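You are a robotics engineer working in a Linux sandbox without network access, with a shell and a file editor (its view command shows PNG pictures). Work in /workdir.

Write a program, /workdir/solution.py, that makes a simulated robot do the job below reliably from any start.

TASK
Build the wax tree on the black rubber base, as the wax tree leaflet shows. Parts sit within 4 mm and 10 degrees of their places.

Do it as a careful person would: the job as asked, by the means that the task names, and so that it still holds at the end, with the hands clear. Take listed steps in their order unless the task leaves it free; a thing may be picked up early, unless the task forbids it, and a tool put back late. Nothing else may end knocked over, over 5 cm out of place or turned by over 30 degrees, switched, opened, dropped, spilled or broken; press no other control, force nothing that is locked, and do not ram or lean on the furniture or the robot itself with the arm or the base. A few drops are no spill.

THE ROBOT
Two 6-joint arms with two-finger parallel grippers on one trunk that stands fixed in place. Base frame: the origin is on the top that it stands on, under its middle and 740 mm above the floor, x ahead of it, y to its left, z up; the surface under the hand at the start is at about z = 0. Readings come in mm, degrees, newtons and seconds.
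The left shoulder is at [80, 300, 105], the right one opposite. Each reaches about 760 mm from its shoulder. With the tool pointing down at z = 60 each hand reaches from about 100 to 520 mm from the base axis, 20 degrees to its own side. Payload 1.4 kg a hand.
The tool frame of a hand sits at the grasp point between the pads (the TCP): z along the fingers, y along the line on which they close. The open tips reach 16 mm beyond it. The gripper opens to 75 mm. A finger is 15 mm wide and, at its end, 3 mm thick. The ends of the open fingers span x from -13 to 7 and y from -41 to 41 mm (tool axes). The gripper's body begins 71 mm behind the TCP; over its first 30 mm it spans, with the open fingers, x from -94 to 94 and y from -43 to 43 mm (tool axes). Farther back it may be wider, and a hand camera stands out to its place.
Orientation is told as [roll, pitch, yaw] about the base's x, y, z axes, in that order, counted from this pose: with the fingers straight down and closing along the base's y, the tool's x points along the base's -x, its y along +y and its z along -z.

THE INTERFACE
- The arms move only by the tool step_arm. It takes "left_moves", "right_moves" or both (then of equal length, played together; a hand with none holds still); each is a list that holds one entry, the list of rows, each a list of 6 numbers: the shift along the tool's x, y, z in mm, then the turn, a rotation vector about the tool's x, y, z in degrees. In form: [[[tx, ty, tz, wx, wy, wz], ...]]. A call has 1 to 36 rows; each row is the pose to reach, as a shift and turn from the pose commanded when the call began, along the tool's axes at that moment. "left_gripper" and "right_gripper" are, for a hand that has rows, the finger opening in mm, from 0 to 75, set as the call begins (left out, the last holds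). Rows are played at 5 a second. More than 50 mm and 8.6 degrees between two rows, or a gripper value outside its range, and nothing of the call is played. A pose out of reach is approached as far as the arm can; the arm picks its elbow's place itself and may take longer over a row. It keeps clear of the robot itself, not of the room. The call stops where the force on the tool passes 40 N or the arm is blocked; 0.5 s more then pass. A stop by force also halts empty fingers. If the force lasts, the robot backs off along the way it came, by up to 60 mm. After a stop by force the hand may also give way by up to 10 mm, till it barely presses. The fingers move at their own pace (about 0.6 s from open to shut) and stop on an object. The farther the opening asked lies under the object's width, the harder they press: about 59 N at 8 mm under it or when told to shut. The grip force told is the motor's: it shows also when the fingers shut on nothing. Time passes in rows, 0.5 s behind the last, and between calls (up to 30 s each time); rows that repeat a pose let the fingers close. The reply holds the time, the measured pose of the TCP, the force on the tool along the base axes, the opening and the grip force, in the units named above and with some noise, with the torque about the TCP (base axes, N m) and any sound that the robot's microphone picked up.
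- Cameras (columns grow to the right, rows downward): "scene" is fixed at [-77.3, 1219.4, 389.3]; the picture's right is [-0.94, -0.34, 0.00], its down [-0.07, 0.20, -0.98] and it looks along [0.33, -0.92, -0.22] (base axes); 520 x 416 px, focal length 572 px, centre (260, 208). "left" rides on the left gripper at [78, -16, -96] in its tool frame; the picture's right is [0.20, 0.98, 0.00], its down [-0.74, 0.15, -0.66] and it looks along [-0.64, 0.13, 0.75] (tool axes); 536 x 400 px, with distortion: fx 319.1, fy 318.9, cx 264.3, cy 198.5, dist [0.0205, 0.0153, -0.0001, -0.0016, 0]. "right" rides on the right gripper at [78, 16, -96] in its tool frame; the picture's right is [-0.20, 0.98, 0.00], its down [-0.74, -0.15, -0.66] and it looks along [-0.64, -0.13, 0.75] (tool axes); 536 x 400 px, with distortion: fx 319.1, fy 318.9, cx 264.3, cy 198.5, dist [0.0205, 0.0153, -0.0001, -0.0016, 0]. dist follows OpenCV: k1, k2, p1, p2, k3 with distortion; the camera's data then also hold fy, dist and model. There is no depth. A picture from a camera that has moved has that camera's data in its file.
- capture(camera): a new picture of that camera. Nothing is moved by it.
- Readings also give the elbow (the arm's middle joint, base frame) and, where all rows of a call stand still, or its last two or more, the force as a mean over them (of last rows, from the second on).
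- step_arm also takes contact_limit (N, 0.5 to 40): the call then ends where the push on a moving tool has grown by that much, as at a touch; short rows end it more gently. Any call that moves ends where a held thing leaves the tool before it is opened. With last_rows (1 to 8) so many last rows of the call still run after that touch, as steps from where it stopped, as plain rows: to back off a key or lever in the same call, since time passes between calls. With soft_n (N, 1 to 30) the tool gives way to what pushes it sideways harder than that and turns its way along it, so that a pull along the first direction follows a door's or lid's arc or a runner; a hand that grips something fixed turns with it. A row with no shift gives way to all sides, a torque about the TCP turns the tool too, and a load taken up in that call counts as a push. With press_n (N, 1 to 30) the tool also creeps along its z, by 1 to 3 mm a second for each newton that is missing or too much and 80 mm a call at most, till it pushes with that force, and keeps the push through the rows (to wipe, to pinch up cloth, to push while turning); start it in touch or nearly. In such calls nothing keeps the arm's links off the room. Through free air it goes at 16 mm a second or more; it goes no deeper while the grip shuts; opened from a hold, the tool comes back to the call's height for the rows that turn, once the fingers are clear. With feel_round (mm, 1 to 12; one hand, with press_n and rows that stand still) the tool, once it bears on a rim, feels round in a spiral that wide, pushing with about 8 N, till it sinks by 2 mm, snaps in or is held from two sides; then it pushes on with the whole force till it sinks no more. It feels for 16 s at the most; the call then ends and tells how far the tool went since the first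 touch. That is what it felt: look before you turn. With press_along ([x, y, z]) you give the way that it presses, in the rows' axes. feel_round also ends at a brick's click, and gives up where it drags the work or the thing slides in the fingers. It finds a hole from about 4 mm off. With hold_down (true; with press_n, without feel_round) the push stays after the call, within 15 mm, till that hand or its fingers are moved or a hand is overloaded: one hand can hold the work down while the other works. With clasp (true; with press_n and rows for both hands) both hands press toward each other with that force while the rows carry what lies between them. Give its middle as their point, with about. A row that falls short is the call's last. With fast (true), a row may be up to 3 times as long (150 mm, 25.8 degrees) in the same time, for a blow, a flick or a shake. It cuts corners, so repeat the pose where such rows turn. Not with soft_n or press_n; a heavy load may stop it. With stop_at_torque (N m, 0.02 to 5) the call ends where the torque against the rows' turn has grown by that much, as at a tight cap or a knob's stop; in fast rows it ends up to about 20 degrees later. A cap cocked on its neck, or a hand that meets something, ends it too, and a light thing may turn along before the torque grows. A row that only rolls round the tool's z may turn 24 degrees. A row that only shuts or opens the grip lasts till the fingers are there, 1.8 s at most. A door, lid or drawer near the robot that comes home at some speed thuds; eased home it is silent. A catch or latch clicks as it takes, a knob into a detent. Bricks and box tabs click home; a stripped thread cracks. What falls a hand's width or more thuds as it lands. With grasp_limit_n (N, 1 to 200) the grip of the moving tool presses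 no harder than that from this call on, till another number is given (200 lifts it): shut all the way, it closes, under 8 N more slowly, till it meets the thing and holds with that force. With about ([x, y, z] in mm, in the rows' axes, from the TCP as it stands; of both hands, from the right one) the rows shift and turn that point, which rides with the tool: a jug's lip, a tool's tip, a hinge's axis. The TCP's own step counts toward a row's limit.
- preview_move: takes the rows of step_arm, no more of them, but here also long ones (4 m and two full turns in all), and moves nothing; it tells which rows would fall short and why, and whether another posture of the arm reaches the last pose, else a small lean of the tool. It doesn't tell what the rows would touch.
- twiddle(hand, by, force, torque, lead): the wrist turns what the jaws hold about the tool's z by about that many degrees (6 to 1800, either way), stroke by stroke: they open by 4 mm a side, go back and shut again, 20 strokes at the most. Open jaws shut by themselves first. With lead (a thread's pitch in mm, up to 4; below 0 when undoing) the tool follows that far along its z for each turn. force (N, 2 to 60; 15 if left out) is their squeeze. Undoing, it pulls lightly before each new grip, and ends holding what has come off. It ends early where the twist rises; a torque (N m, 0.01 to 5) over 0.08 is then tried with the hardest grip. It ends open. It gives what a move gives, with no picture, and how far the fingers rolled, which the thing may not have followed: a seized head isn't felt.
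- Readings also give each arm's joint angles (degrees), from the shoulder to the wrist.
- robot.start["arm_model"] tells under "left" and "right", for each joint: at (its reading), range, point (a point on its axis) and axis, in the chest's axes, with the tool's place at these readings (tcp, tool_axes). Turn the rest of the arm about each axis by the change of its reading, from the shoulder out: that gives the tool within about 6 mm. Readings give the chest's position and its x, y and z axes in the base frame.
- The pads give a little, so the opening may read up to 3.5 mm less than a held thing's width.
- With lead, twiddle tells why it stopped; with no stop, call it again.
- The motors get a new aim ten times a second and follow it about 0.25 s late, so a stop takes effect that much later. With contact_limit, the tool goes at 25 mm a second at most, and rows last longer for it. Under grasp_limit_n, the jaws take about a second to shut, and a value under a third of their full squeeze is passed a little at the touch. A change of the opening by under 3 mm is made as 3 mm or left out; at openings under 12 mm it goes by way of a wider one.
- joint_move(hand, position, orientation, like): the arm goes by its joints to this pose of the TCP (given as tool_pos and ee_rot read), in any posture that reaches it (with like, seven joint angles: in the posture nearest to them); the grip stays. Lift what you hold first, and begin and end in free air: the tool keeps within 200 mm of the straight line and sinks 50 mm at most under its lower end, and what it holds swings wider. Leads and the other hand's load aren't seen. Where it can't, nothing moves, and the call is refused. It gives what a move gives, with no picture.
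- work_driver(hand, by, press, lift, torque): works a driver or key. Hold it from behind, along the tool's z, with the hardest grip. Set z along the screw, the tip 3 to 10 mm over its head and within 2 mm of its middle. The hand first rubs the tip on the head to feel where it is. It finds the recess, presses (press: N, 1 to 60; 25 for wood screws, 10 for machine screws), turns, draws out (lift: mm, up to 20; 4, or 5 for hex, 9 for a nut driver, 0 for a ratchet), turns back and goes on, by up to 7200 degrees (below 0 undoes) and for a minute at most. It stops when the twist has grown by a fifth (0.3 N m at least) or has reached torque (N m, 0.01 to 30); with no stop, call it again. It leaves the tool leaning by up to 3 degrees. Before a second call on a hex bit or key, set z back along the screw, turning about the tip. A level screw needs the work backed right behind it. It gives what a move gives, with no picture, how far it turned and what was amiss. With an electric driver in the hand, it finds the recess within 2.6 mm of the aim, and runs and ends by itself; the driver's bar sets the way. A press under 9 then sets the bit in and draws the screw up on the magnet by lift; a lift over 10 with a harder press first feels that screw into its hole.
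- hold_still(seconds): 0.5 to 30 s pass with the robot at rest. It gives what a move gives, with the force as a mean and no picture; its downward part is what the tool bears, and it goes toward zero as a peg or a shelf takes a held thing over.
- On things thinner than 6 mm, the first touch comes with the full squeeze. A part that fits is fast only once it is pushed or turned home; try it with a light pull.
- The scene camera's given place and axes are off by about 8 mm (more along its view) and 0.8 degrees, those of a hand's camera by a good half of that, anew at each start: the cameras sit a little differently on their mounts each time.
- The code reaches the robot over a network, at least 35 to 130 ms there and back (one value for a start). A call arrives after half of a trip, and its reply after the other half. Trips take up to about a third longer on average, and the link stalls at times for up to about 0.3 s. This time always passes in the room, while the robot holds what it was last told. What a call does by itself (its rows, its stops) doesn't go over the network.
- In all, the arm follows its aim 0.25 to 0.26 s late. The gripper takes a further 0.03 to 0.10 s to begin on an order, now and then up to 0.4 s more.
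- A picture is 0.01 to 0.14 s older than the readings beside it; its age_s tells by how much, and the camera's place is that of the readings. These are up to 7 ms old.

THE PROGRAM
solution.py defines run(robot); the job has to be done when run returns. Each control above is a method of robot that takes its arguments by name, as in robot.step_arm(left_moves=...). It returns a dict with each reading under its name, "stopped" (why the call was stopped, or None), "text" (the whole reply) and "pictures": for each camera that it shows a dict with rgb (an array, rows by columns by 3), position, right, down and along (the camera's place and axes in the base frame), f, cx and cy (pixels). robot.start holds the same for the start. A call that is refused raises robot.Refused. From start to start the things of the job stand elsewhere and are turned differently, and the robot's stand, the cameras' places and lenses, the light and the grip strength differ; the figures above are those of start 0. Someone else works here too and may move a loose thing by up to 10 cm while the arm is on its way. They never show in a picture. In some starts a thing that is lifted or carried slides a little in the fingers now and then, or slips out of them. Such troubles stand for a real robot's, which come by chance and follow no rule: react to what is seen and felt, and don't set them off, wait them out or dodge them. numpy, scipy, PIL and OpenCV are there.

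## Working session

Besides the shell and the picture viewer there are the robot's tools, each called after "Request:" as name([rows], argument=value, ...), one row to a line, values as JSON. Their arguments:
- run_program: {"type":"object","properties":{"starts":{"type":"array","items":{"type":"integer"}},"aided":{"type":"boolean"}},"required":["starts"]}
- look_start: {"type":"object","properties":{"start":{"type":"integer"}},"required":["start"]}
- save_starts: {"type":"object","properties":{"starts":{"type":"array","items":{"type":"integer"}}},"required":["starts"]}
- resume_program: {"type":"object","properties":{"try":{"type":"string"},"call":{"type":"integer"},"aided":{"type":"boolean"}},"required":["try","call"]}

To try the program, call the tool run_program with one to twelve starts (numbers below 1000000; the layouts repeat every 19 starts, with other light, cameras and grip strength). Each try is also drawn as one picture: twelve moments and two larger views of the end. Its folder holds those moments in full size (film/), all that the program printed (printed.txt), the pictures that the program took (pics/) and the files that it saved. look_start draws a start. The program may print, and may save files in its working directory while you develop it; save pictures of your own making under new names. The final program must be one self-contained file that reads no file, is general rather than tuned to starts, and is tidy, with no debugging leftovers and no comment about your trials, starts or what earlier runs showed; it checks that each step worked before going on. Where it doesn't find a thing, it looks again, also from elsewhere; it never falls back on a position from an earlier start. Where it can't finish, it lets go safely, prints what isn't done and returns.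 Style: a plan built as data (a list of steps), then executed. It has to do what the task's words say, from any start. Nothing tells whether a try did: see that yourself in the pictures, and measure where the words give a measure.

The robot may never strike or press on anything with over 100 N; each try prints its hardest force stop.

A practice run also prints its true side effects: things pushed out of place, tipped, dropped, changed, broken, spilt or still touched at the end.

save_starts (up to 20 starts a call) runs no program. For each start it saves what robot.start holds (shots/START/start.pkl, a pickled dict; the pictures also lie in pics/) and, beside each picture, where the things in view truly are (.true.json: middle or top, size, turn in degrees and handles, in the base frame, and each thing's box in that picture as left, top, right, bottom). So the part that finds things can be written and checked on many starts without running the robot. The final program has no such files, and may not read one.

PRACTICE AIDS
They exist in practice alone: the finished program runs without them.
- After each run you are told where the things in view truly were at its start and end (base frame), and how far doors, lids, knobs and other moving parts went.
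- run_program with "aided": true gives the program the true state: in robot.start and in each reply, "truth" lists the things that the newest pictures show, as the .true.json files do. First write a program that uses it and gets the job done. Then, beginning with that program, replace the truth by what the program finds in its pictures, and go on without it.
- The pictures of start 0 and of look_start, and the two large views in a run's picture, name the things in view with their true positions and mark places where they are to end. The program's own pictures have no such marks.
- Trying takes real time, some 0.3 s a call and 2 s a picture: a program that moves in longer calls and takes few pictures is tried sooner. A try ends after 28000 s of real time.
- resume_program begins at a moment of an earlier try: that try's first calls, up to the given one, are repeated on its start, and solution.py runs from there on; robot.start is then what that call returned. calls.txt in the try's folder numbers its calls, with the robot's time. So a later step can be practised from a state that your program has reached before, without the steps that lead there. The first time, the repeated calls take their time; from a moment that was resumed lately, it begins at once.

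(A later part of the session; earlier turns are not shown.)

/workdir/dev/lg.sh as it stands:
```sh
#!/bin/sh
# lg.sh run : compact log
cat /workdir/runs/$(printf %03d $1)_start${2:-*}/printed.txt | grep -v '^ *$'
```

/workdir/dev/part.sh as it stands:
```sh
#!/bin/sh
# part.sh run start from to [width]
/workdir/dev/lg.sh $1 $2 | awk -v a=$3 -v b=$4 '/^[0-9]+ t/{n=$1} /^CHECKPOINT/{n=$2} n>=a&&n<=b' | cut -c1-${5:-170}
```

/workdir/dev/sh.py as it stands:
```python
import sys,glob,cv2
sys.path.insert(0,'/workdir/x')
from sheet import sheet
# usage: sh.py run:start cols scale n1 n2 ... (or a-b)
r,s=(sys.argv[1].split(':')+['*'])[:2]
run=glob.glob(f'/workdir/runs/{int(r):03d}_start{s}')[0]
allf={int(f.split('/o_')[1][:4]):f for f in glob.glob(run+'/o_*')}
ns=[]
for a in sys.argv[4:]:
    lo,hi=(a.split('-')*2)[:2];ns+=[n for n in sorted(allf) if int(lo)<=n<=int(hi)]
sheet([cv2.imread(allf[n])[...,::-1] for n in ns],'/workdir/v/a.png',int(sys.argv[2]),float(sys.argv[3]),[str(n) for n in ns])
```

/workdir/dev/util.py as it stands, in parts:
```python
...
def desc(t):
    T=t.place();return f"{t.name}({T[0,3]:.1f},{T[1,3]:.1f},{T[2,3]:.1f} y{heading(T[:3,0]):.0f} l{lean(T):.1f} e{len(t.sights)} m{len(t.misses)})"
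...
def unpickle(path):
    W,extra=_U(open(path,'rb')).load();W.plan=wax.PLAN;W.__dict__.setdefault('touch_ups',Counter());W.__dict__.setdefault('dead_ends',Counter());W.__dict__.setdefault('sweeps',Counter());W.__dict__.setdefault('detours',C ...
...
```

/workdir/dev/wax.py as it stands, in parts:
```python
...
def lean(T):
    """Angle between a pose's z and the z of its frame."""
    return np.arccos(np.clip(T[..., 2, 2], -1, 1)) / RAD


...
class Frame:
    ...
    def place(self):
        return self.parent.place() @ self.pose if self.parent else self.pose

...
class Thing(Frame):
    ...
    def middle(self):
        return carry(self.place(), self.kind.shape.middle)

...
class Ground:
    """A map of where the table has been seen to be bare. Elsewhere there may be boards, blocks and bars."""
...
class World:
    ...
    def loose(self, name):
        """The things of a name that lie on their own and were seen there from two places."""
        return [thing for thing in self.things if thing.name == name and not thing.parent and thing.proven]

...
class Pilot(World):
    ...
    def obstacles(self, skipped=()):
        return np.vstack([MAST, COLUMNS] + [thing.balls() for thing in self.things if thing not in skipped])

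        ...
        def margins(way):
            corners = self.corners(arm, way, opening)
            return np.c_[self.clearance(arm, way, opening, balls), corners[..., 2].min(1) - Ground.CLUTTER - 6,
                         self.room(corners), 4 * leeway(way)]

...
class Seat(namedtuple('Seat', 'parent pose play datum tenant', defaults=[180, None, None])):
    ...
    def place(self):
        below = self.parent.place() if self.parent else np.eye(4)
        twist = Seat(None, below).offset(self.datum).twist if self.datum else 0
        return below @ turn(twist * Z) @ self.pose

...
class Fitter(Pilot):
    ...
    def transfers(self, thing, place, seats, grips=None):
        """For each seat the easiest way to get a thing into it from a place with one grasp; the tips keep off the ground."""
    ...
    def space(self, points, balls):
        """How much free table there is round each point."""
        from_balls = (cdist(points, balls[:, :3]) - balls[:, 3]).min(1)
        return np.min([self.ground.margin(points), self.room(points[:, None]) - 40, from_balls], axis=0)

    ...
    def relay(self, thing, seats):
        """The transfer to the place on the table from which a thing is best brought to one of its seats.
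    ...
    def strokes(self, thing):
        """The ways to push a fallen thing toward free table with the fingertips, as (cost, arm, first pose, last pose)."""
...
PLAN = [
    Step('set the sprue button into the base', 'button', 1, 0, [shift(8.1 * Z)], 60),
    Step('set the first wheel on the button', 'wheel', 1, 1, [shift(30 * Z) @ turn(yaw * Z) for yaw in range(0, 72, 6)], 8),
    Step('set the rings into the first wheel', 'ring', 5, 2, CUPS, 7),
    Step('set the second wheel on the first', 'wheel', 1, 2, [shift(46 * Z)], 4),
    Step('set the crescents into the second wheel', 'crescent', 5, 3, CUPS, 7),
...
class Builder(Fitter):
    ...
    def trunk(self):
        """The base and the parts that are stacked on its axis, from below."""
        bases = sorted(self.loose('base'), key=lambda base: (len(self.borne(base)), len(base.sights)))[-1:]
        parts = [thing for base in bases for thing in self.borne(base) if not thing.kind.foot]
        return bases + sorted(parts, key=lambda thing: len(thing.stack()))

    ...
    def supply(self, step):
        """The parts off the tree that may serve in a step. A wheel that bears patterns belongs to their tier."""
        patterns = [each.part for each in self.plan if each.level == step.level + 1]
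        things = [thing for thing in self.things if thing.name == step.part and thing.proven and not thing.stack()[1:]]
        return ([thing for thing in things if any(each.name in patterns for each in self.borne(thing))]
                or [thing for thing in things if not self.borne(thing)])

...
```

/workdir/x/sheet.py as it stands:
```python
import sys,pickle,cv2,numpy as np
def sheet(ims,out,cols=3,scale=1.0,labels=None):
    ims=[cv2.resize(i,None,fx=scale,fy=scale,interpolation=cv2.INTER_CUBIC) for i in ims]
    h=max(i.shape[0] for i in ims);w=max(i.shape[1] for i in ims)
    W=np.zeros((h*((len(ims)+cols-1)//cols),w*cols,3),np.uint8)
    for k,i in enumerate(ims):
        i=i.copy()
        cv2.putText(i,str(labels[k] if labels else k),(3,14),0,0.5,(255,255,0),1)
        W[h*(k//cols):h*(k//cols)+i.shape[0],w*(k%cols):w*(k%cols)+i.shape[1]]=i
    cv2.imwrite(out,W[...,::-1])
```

```bash
cd /workdir/dev; ls ../runs/067_start125/ck_14* ../runs/067_start125/ck_15*; cat > t18.py <<'E'
from util import *
W,_=unpickle('/workdir/runs/'+sys.argv[1])
step=PLAN[int(sys.argv[2])-1]
print([desc(t) for t in W.trunk()], [desc(t) for t in W.loose('leaflet')])
for t in W.supply(step):
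    free=W.free(step)
    d=W.transfers(t,t.place(),free)
    r=W.relay(t,free)
    print(desc(t),'direct',[round(x.cost) if x.cost<1e9 else 'inf' for x in d],'relay',r.cost,'space',W.space(t.middle()[None], W.obstacles([t]))[0])
    for s in sorted(W.strokes(t),key=lambda s:s[0])[:5]: print(s[0],s[1].side,s[2][:3,3],s[3][:3,3],180-lean(s[2]))
E
OMP_NUM_THREADS=1 python t18.py 067_start125/ck_1450.pkl 8; sh part.sh 67 125 410 470 170 | grep -v -E 'error|nudge|in seat|CHECK' | cut -c1-200 | head -60
```

```text
../runs/067_start125/ck_145.pkl
../runs/067_start125/ck_1450.pkl
../runs/067_start125/ck_1474.pkl
../runs/067_start125/ck_1498.pkl
../runs/067_start125/ck_1521.pkl
['base(355.3,-40.7,0.2 y6 l0.1 e22 m0)', 'button(355.4,-40.5,8.3 y-27 l0.3 e11 m0)', 'wheel(355.7,-40.3,37.8 y-27 l0.3 e25 m0)', 'wheel(355.9,-40.4,83.6 y-25 l0.2 e27 m0)', 'wheel(355.7,-40.3,129.4 y113 l0.3 e25 m0)'] ['leaflet(534.0,-203.9,-0.0 y6 l0.5 e12 m0)']
star(429.1,-56.2,0.0 y51 l0.1 e17 m0) direct ['inf', 'inf', 'inf', 'inf', 'inf'] relay inf space -8.0
24.715255104062884 right [439.86 -37.36  18.69] [ 417.69 -120.08   18.69] 28.28427124746193
31.493785759111816 right [446.25 -39.57  18.69] [ 403.22 -114.09   18.69] 28.284271247461902
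48.047353021747966 right [433.22 -37.97  18.69] [ 433.22 -122.12   18.69] 28.28427124746193
181.6143486455063 left [435.11 -66.12  18.61] [414.52  10.72  18.61] 36.05551275463989
250.60497452226605 right [433.05 -88.4   18.61] [433.05  -4.26  18.61] 36.055512754639864
412 t677.0 look r wh0.97/95/1 ba0.96/103/1 ri1.00/57/1 cr1.00/38/2 cr1.00/43/1 cr1.00/37/0 st1.00/43/0 ri0.98/48/1 le1.00/16/0 dr0.96/23/0 dr1.00/22/1 0.97/78/0 NEW ['rin
      glide right [ 30.   8.  94.  71.   7. -48.] err [ 0.04 -0.23 -0.27  0.1  -0.04 -0.  ] [ 323. -159.  131.] F [-0.8 -0.6  0.1]
414 t682.7 look r wh0.97/108/1 ba0.98/88/1 cr1.00/54/2 le1.00/24/1 ri0.97/62/1 st0.92/63/1 ri0.81/26/2 dr0.95/19/1 dr1.00/20/1 dr1.00/17/1 ri0.82/85/1
TREE bu +0/0 | wh +1/0 | ri +3/8 +2/1
choose cost 96 relay 14.4 s
PICK 414 left ring(332.8,-131.7,2.9 y-55 l86.6 e2 m0) width 23.23609063786357 tilt -66
      glide right [-30. -28. 110.  84.   0.   0.] err [-0.   -0.16  0.08 -0.13 -0.   -0.  ] [ 182. -372.  186.] F [-0.3 -0.3 -1.4]
      glide left [-33.  -6.  80.  75.  12. -25.] err [ 0.09 -0.17  0.57 -0.54 -0.16  0.09] [318. 152. 262.] F [ 0.7  0.1 -0.9]
      glide left [-65.  46.  50.  65.  23. -50.] err [ 0.07  0.17 -0.4   0.16  0.12  0.05] [ 305. -147.   80.] F [ 0.8 -1.2  0.5]
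418 t704.9 look l ba0.91/65/2 wh0.98/132/2 cr1.00/18/0 ri0.95/117/5 cr0.98/66/1 ri0.98/82/3 cr1.00/59/1 ri0.99/69/1 ri1.00/39/1 st0.93/40/1 le1.00/37/1
      glide left [-65.  44.  62.  54.  24. -49.] err [-0.01  0.42 -0.31  0.61 -0.07 -0.12] [ 304. -145.   47.] F [ 0.5 -1.  -0.1]
420 t707.1 look l ba0.96/91/1 wh0.98/128/4 cr0.97/33/3 ri0.97/114/3 cr0.97/76/2 ri0.98/81/2 cr0.96/49/1 ri1.00/70/2 ri0.90/30/2 st1.00/33/1 le1.00/34/1
      glide left [-66.  44.  68.  47.  24. -49.] err [ 0.11  0.12 -0.27  0.49 -0.04 -0.12] [ 304. -145.   21.] F [ 0.7 -0.8  0.8]
422 t709.8 look l ba0.85/85/4 wh0.97/86/2 ri0.99/88/5 cr0.96/84/6 ri0.98/56/2 bu1.00/18/0 ri1.00/67/2 ri0.88/25/15 le1.00/34/1
424 t711.8 look l ba0.90/79/6 wh0.97/75/5 ri0.98/89/4 cr0.96/88/4 ri0.96/46/1 bu1.00/15/1 ri1.00/63/2 ri1.00/23/1 le1.00/30/0
426 t713.4 look l ba0.92/76/5 wh0.96/79/1 ri0.95/93/4 cr0.97/82/3 ri0.98/48/0 bu0.93/15/0 ri0.98/60/2 ri0.96/25/1 le1.00/29/0
      grip (0,) 22.0 26.0
428 t715.6 look l ba0.89/90/4 wh0.97/94/1 ri*0.98/59/2~5 cr0.91/86/5 ri0.98/48/0 cr0.98/47/2 bu0.93/15/0 ri0.98/61/2 ri1.00/24/1 st0.87/23/2 le1.00/16/0
      glide left [-65.  44.  56.  59.  24. -52.] err [ 0.01 -0.13  0.1  -0.04 -0.02  0.08] [ 304. -147.   75.] F [ 0.4 -1.1  1.3]
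430 t718.4 look l ba0.92/65/1 wh0.96/145/3 ri*0.98/56/0 cr1.00/69/0 ri0.98/81/3 cr0.98/64/1 ri1.00/67/1 ri1.00/37/1 st0.97/37/1 le1.00/39/0
in hand [-0.28  0.89  2.33  1.07 -0.12  2.6 ]
      glide left [-65.  28.  56.  59.  24. -52.] err [ 0.03  0.41  0.19  0.18  0.1  -0.01] [ 299. -137.  197.] F [ 0.6  0.  -1.8]
      glide left [ 23.   8. 110.  44.  25. -54.] err [-0.1   0.16  0.22 -0.17  0.47 -0.42] [360. 470.  64.] F [-0.9  0.1 -1. ]
433 t728.7 look l ri*0.98/58/3
      glide left [ 23.  11. 117.  34.  24. -54.] err [ 0.04  0.24 -0.24  0.26 -0.08  0.05] [360. 470.  21.] F [-0.3 -1.3  0. ]
   !! 435 step_arm {'heard': 'thud'}
   !! 435 ["left joints allow a turn about the tool's z of: [180.0, -60.0]", 'heard: thud']
      grip (np.float64(25.3),) 25.0 0.1
   !! 436 step_arm {'heard': 'thud'}
      grip (np.float64(34.0),) 34.1 0.0
      glide left [ 23.   8. 108.  47.  24. -54.] err [-0.14 -0.04  0.13 -0.16  0.    0.  ] [361. 469.  76.] F [0.4 0.  0.8]
438 t736.0 look l riMISS
      glide left [ 28.  -5. 108.  68.   4. -24.] err [ 0.29 -0.45 -0.33 -0.07  0.06 -0.  ] [275. 410. 131.] F [ 0.  -0.2  0.1]
440 t739.4 look l riMISS LOST ['ring(345.1,498.9,2.2 y35 l86.5 e5 m2)']
      glide left [30.  8. 94. 68.  0.  0.] err [ 0.06  0.2  -0.06 -0.45  0.3  -0.21] [321. 450. 127.] F [0.8 0.1 0.9]
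442 t742.6 look l 
      glide left [32.  8. 94. 71. -7. 48.] err [-0.01  0.22  0.03  0.19  0.07 -0.4 ] [304. 470. 127.] F [-0.6  0.  -0.4]
444 t746.6 look l 
      glide left [ 26.   9.  83.  65. -11.  25.] err [-0.18  0.07 -0.57  0.31 -0.11  0.14] [387. 443. 178.] F [1.2 1.  0.9]
446 t749.7 look l 
      glide left [ 15.   8.  96.  81.  -2. -20.] err [-0.07 -0.18  0.07  0.26  0.2   0.27] [298. 344. 130.] F [-0.1  0.1  0.2]
448 t753.9 look l 
      glide left [ 30.   9.  83.  65.  11. -25.] err [-0.22  0.01 -0.36  0.16  0.12 -0.24] [364. 490. 177.] F [1.6 0.3 0.6]
450 t757.4 look l 
      glide left [ 59.  10.  81.  83.   7. -48.] err [-0.14  0.22 -0.61  0.13 -0.07  0.03] [225. 555. 179.] F [0.8 0.6 0.8]
452 t761.7 look l 
      glide left [ 51. -17. 119.  83.   0.   0.] err [ 0.09  0.21 -0.39  0.79  0.02  0.01] [136. 395. 130.] F [ 0.6 -0.4  0. ]
454 t766.5 look l 
      glide left [ 31. -17. 119.  83.   0.   0.] err [ 0.29 -0.01  0.09  0.11 -0.09 -0.19] [165. 363. 128.] F [-0.3 -0.4 -0.1]
456 t769.5 look l wh0.96/114/0
      glide left [ 3. -4. 95. 82. -7. 48.] err [-0.12  0.23  0.01 -0.21 -0.18  0.19] [299. 323. 177.] F [0.4 0.4 0.6]
458 t774.8 look l dr0.94/17/2 dr0.95/20/1 dr0.95/19/1 dr0.95/20/2
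      glide left [30. 22. 67. 66.  0.  0.] err [ 0.01  0.18 -0.49 -0.28 -0.02  0.08] [422. 513. 177.] F [0.3 0.3 0.8]
460 t780.0 look l 
      glide left [19. 39. 51. 81. -4. 24.] err [-0.11 -0.42  0.73 -0.36  0.1  -0.21] [454. 439. 128.] F [-2.2 -0.3 -0.5]
462 t783.6 look l 
      glide left [-10.  39.  51.  84.   8. -48.] err [ 0.04  0.98 -1.04  0.16 -0.21  0.55] [476. 216. 125.] F [ 2.3 -0.3  0.6]
464 t787.5 look l 
      glide left [-24.  18.  83.  82.  -3. -43.] err [-0.18  0.53 -0.39  0.4   0.1   0.  ] [320. 141. 127.] F [ 0.5 -0.8 -0.3]
466 t790.9 look l wh0.96/51/1 dr1.00/29/2 dr1.00/28/1 dr1.00/14/1
```

View /workdir/runs/067_start125/film.png

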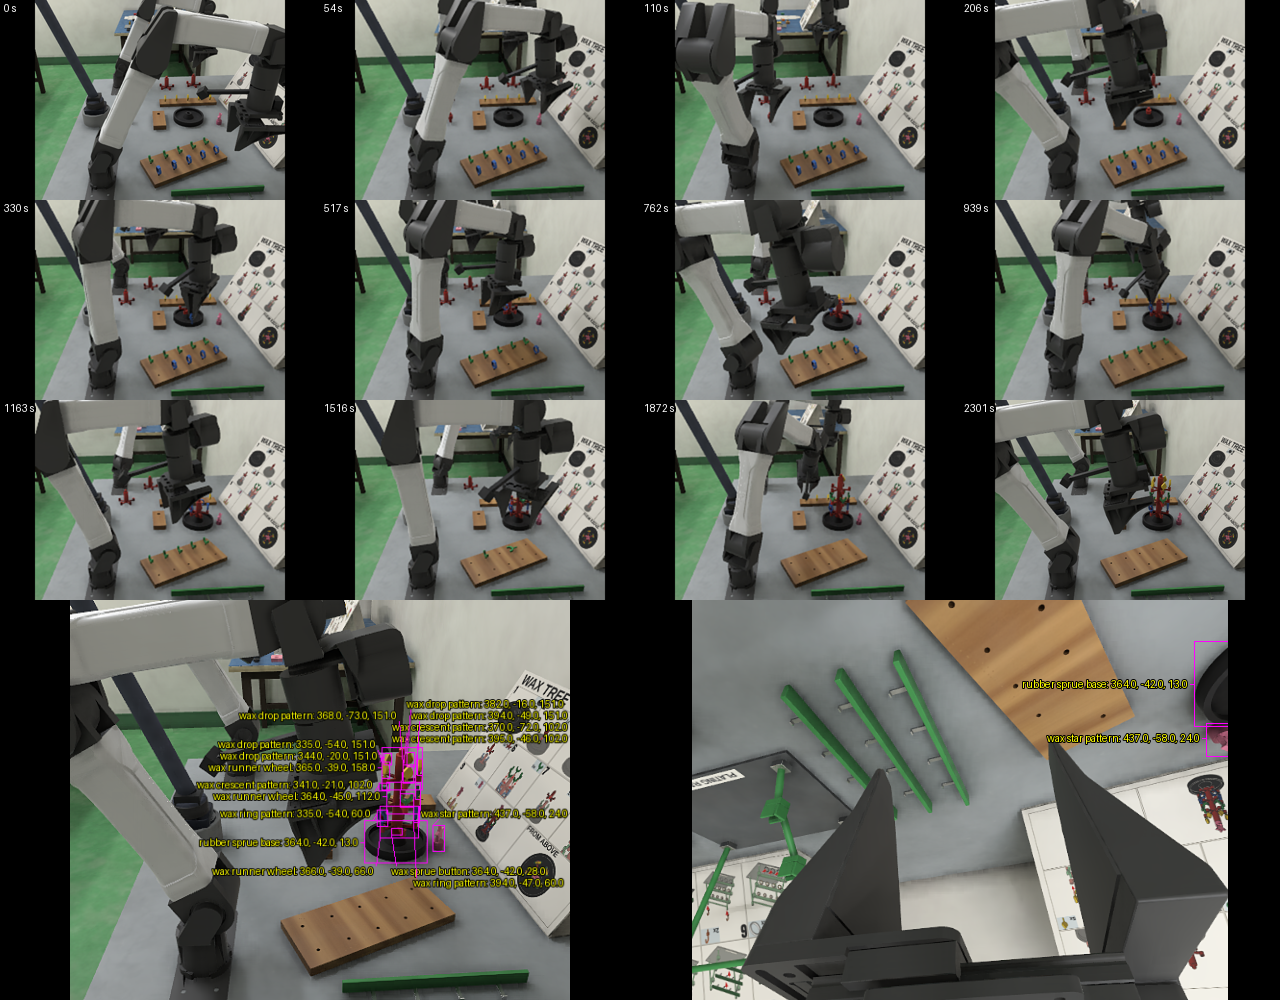

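```bash
cd /workdir/dev; cat > t19.py <<'E'
from util import *
ims=[]
for p in sys.argv[1:]:
    W,_=unpickle('/workdir/runs/'+p)
    m=W.ground.margins.reshape(len(Ground.XS),-1)
    im=np.dstack([np.clip(m*3,0,255),(m>0)*120,(m<=0)*80]).astype(np.uint8)
    im=cv2.resize(im,None,fx=2,fy=2,interpolation=cv2.INTER_NEAREST)
    for y in range(-500,760,100):
        cv2.line(im,(int((y+520)/2),0),(int((y+520)/2),400),(255,255,255) if y==0 else (90,90,90),1)
    for x in range(0,680,100): cv2.line(im,(0,x//2),(700,x//2),(90,90,90),1)
    for t in W.things:
        c=t.middle();cv2.circle(im,(int((c[1]+520)/2),int(c[0]/2)),3,(0,255,255),-1)
    im=im[::-1,::-1].copy();cv2.putText(im,p,(5,15),0,.5,(255,255,255))
    ims.append(im)
while len(ims)%3: ims.append(ims[0]*0)
cv2.imwrite('/workdir/v/b.png',np.vstack([np.hstack(ims[i:i+3]) for i in range(0,len(ims),3)]))
E
L=""; for s in 122 123 124 126 127 128 129 130 131 132 133; do L="$L 067_start$s/$(ls ../runs/067_start$s | grep ck_ | sort -t_ -k2 -n | tail -1)"; done; OMP_NUM_THREADS=1 python t19.py 067_start125/ck_414.pkl $L; OMP_NUM_THREADS=1 python sh.py 67:125 3 0.5 433 438 440 442 446 454
```

```text
(no output)
```

View /workdir/v/a.png

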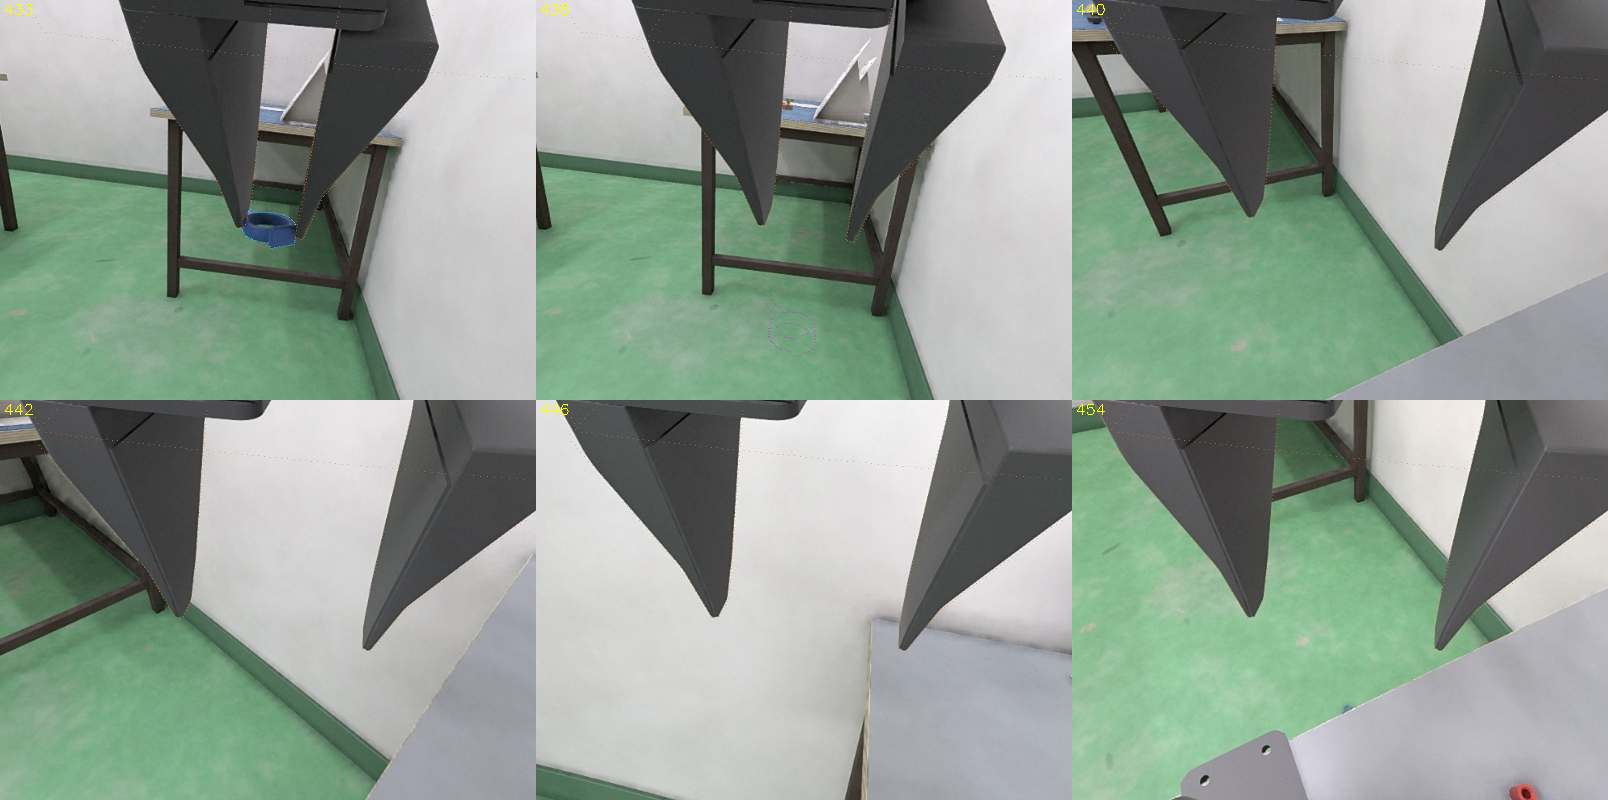

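View /workdir/v/b.png

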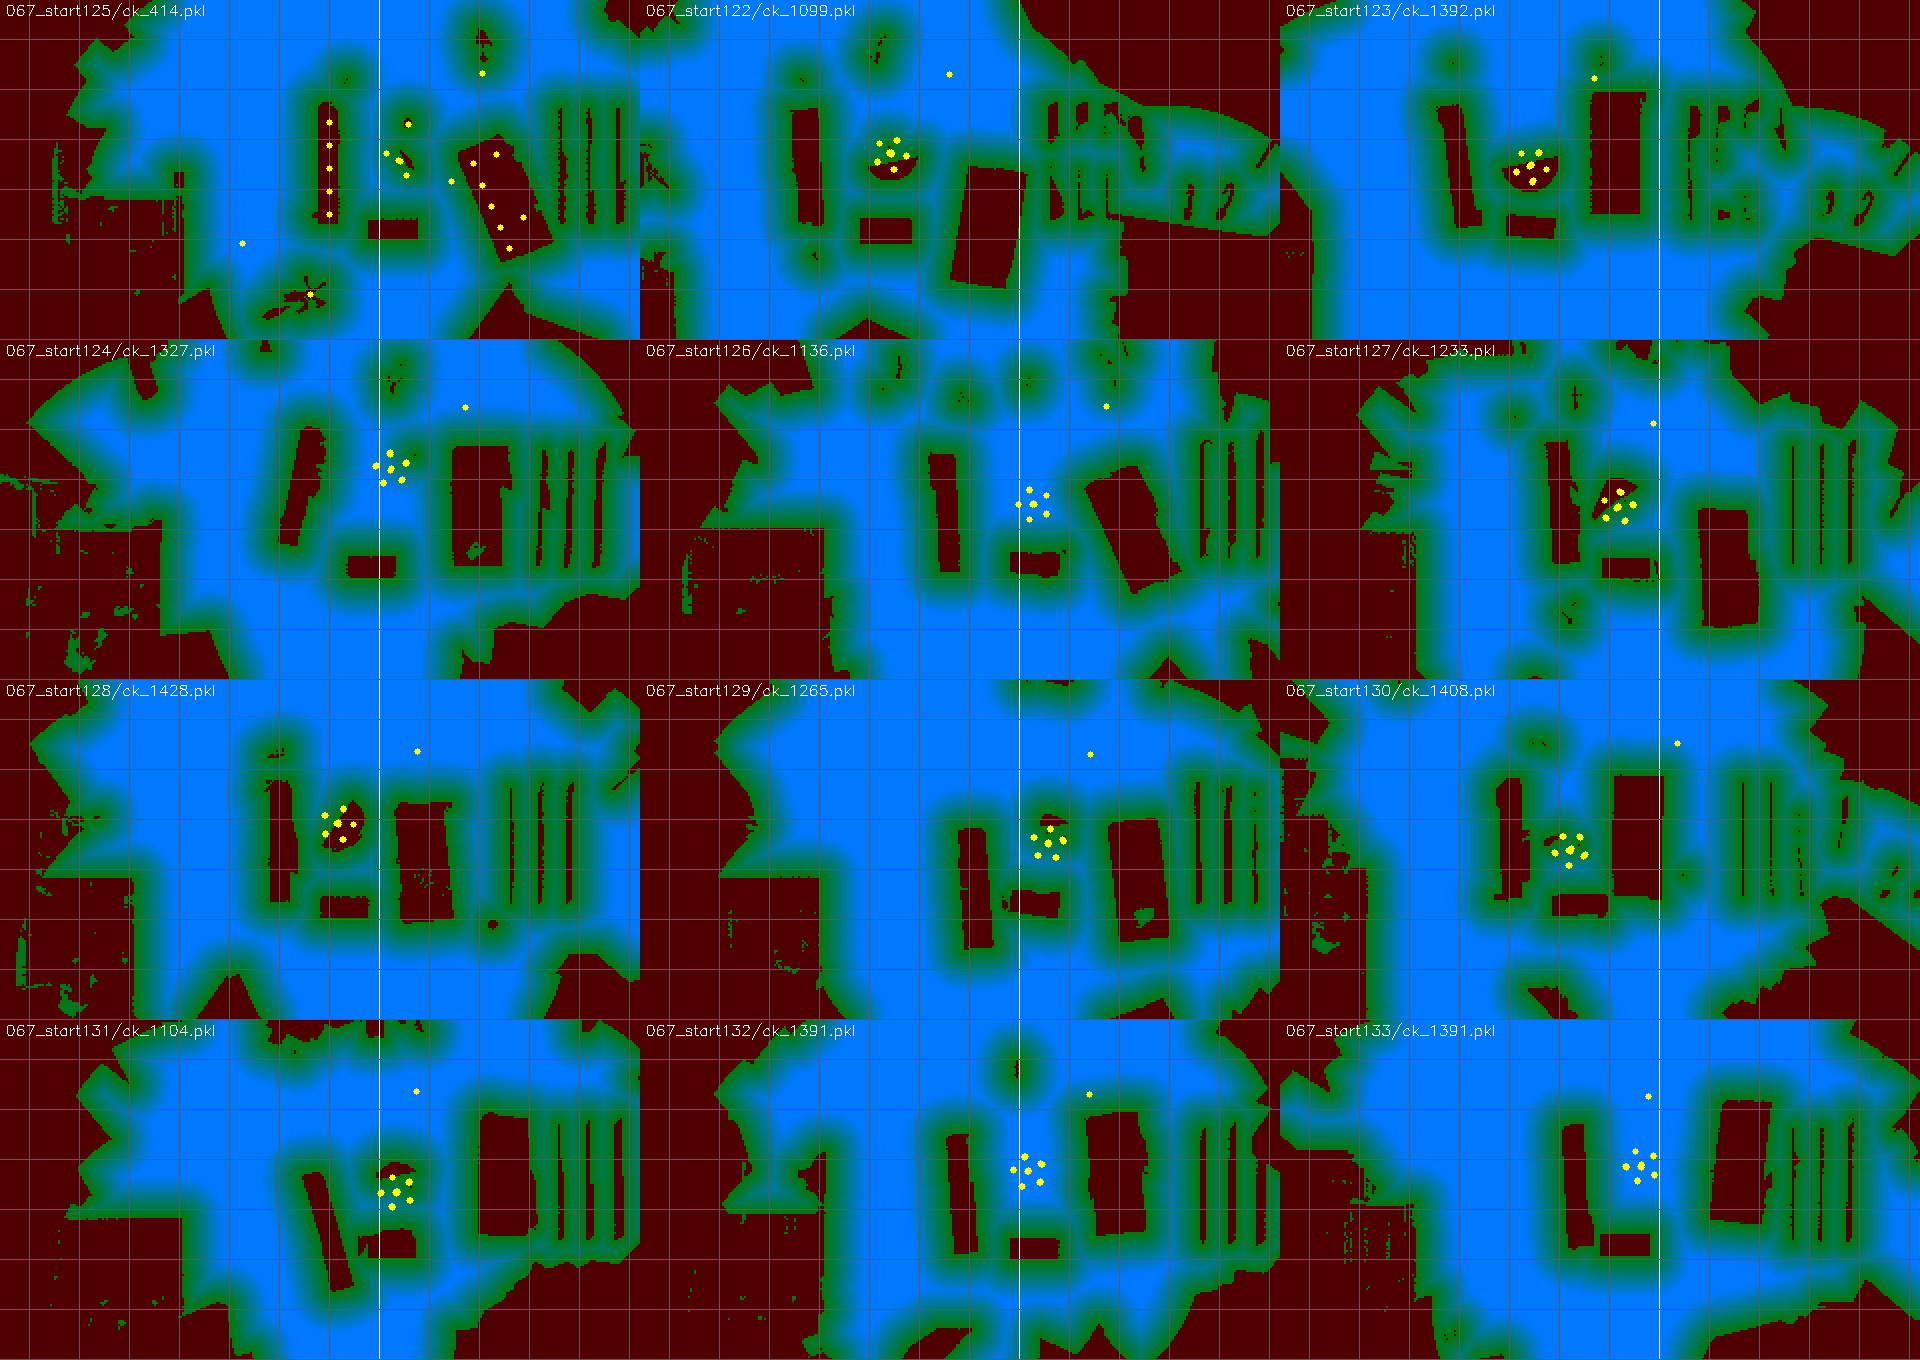

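```bash
cd /workdir/dev; sh part.sh 67 128 245 345 220 | grep -v -E 'error|nudge|in seat|CHECK|glide' | cut -c1-260 | head -40;  OMP_NUM_THREADS=1 python sh.py 67:128 4 0.45 249-280; grep -h -A1 "choose cost" ../runs/067_start*/printed.txt ../runs/048_start*/printed.txt | grep -B1 -E "PICK.*(wheel|star|button)" | grep choose | awk '{print $3}' | sort -n | tail -12 | tr '\n' ' '
```

```text
245 t274.1 look l cr0.99/116/2 cr1.00/97/3 ri0.99/76/2 ri0.97/92/1 ri0.98/101/4
      grip (0,) 7.6 33.3
247 t276.1 look l cr0.99/114/2 cr1.00/98/3 ri*0.90/42/5 ri0.98/92/2 ri0.97/101/3 st0.97/59/2
249 t278.8 look l ri*0.97/65/8 ri0.95/63/3 ri0.98/92/2 st1.00/72/1
in hand [ 0.14 -0.04 -0.96  1.04 -0.82  0.9 ]
   !! DROP 251 ring [ 251.82 -105.43   65.7 ]
      grip (19.6,) 19.8 0.0
Trying again: dropped on purpose.
      grip (0,) 0.0 44.4
255 t284.2 look l riMISS ri1.00/61/2 st0.95/66/1
257 t286.3 look r 
259 t289.9 look l cr1.00/39/1 cr1.00/36/1 cr0.95/19/2 st1.00/48/2 cr1.00/38/0 cr1.00/38/1 riMISS LOST ['ring(265.3,-118.8,4.9 y95 l0.0 e8 m2)']
261 t293.3 look l cr1.00/47/1 cr1.00/19/1 cr1.00/33/1 cr1.00/39/2 le1.00/14/0 ri1.00/34/3 cr0.97/37/1 st0.97/31/2 0.77/47/4 NEW ['ring(253.0,-106.6,14.9 y107 l67.6 e1 m0)']
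263 t296.9 look l cr1.00/32/1 cr1.00/33/2 cr0.94/31/2 st0.95/41/2 cr0.97/29/1 cr0.97/33/0
267 t305.6 look r cr1.00/19/0 ri0.98/50/2 cr1.00/28/0 cr0.97/34/2 cr0.97/30/0 cr1.00/32/1 ri0.97/29/3
270 t314.5 look r st0.91/22/2 ri0.97/36/3 cr1.00/40/0 cr1.00/29/0 cr0.97/33/1 cr1.00/35/1
272 t318.1 look r ba1.00/58/0 wh0.91/35/2 ri1.00/22/1 cr1.00/41/1 cr0.97/36/2 cr0.95/40/1 cr1.00/35/1 ri0.96/57/2 dr1.00/18/1 dr1.00/18/1 dr1.00/17/0
274 t323.4 look r ba1.00/27/1 st0.97/59/1 cr0.98/52/2 cr0.98/49/1 ri1.00/72/2 cr1.00/23/3 cr1.00/19/1 cr1.00/16/1
276 t327.3 look r st0.87/55/4 ri1.00/62/1 cr1.00/16/0 cr0.97/30/0
278 t332.6 look l wh0.89/89/1 ba1.00/56/1 dr1.00/25/1 dr1.00/25/1 dr1.00/24/1 ri1.00/23/3 dr1.00/25/0 ri0.97/39/2 dr1.00/23/1 cr0.92/24/1 cr0.96/26/1
280 t334.9 look r st0.98/62/1 cr0.98/45/1 ri1.00/66/1 cr0.95/21/2 cr1.00/43/1 cr0.97/33/1
282 t338.5 look r ba1.00/47/1 cr0.91/43/0 cr0.93/44/1 ri1.00/61/0 cr0.97/39/1 cr1.00/41/0 cr0.97/33/0 0.75/84/1 NEW ['ring(237.7,-108.8,39.9 y79 l99.6 e1 m0)']
284 t342.7 look r ba1.00/55/1 wh0.89/54/1 ri1.00/54/3 cr1.00/38/2 cr0.97/35/1 cr1.00/36/1 le1.00/50/1 cr1.00/35/0 cr0.90/31/1 ri0.92/51/2 ri0.94/52/5 riMISS LOST ['ring(237.7,-108.8,39.9 y79 l99.6 e1 m1)']
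286 t346.1 look r ba1.00/29/0 ri1.00/47/1 cr1.00/54/0 cr1.00/38/0 cr1.00/40/2 le1.00/17/0
288 t350.6 look r st0.86/51/1 cr1.00/16/2 ri1.00/64/2 cr0.97/35/1
290 t353.9 look l wh0.97/91/1 ba1.00/70/2 ri0.97/31/1 ri0.98/42/1 cr1.00/33/2 cr1.00/25/1 cr1.00/27/2 cr1.00/20/1 ri0.88/24/3 0.76/33/4 NEW ['ring(260.2,-86.2,41.7 y1 l94.6 e1 m0)']
292 t356.8 look r cr1.00/33/1 ri0.98/60/1 cr1.00/26/1 cr0.94/35/1 cr0.93/30/0 cr0.97/35/1
294 t360.6 look r ba1.00/77/1 wh0.91/44/0 cr1.00/54/1 cr0.98/49/1 le1.00/56/1 ri1.00/64/2 dr1.00/21/2 dr1.00/19/1 dr0.94/16/1
297 t368.7 look r st1.00/57/1 cr0.90/39/2 ri0.98/60/1 cr1.00/33/1 cr0.97/33/1 cr0.94/35/0 0.86/76/0 NEW ['ring(238.3,-116.7,30.3 y110 l77.4 e1 m0)']
299 t373.4 look r ri1.00/69/3 ba1.00/41/0 cr1.00/55/1 wh0.84/59/1 cr1.00/37/1 cr1.00/38/1 cr0.95/43/1 ri0.98/49/3 ri1.00/44/1 dr1.00/18/3 riMISS LOST ['ring(238.3,-116.7,30.3 y110 l77.4 e1 m1)']
301 t380.1 look r cr1.00/14/0 le1.00/69/1
303 t383.7 look r le1.00/25/0
305 t386.8 look l wh0.85/127/1 ba1.00/31/1 wh0.91/23/1 dr1.00/29/1 dr1.00/27/1 dr1.00/24/0 dr1.00/21/0 dr1.00/17/1
307 t390.1 look l wh0.92/118/1 ba1.00/99/1 ri1.00/38/1 ri0.97/60/5 dr1.00/24/2 dr1.00/25/1 le1.00/54/1 cr0.97/29/1 cr0.97/31/0 ri0.95/20/2
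309 t393.9 look r le1.00/54/1
TREE bu +0/0 | wh +0/0 | ri +1/1 -1/4
choose cost 15  0.2 s
PICK 309 right ring(311.2,-114.4,5.0 y95 l0.2 e14 m0) width 6 tilt 35
311 t399.6 look r ri0.98/60/4 ba0.89/64/0 cr1.00/47/3 cr0.98/41/1 wh0.92/26/5 cr1.00/42/1 cr1.00/42/2 cr0.95/39/1 ri0.94/50/2
313 t401.7 look r ri1.00/57/3 cr0.97/37/2 cr0.74/50/1 ba0.83/54/1 cr0.93/43/3 cr1.00/46/2 cr1.00/45/1 dr0.94/18/1 dr0.95/19/0
26 33 37 49 51 55 58 59 59 60 72 303 
```

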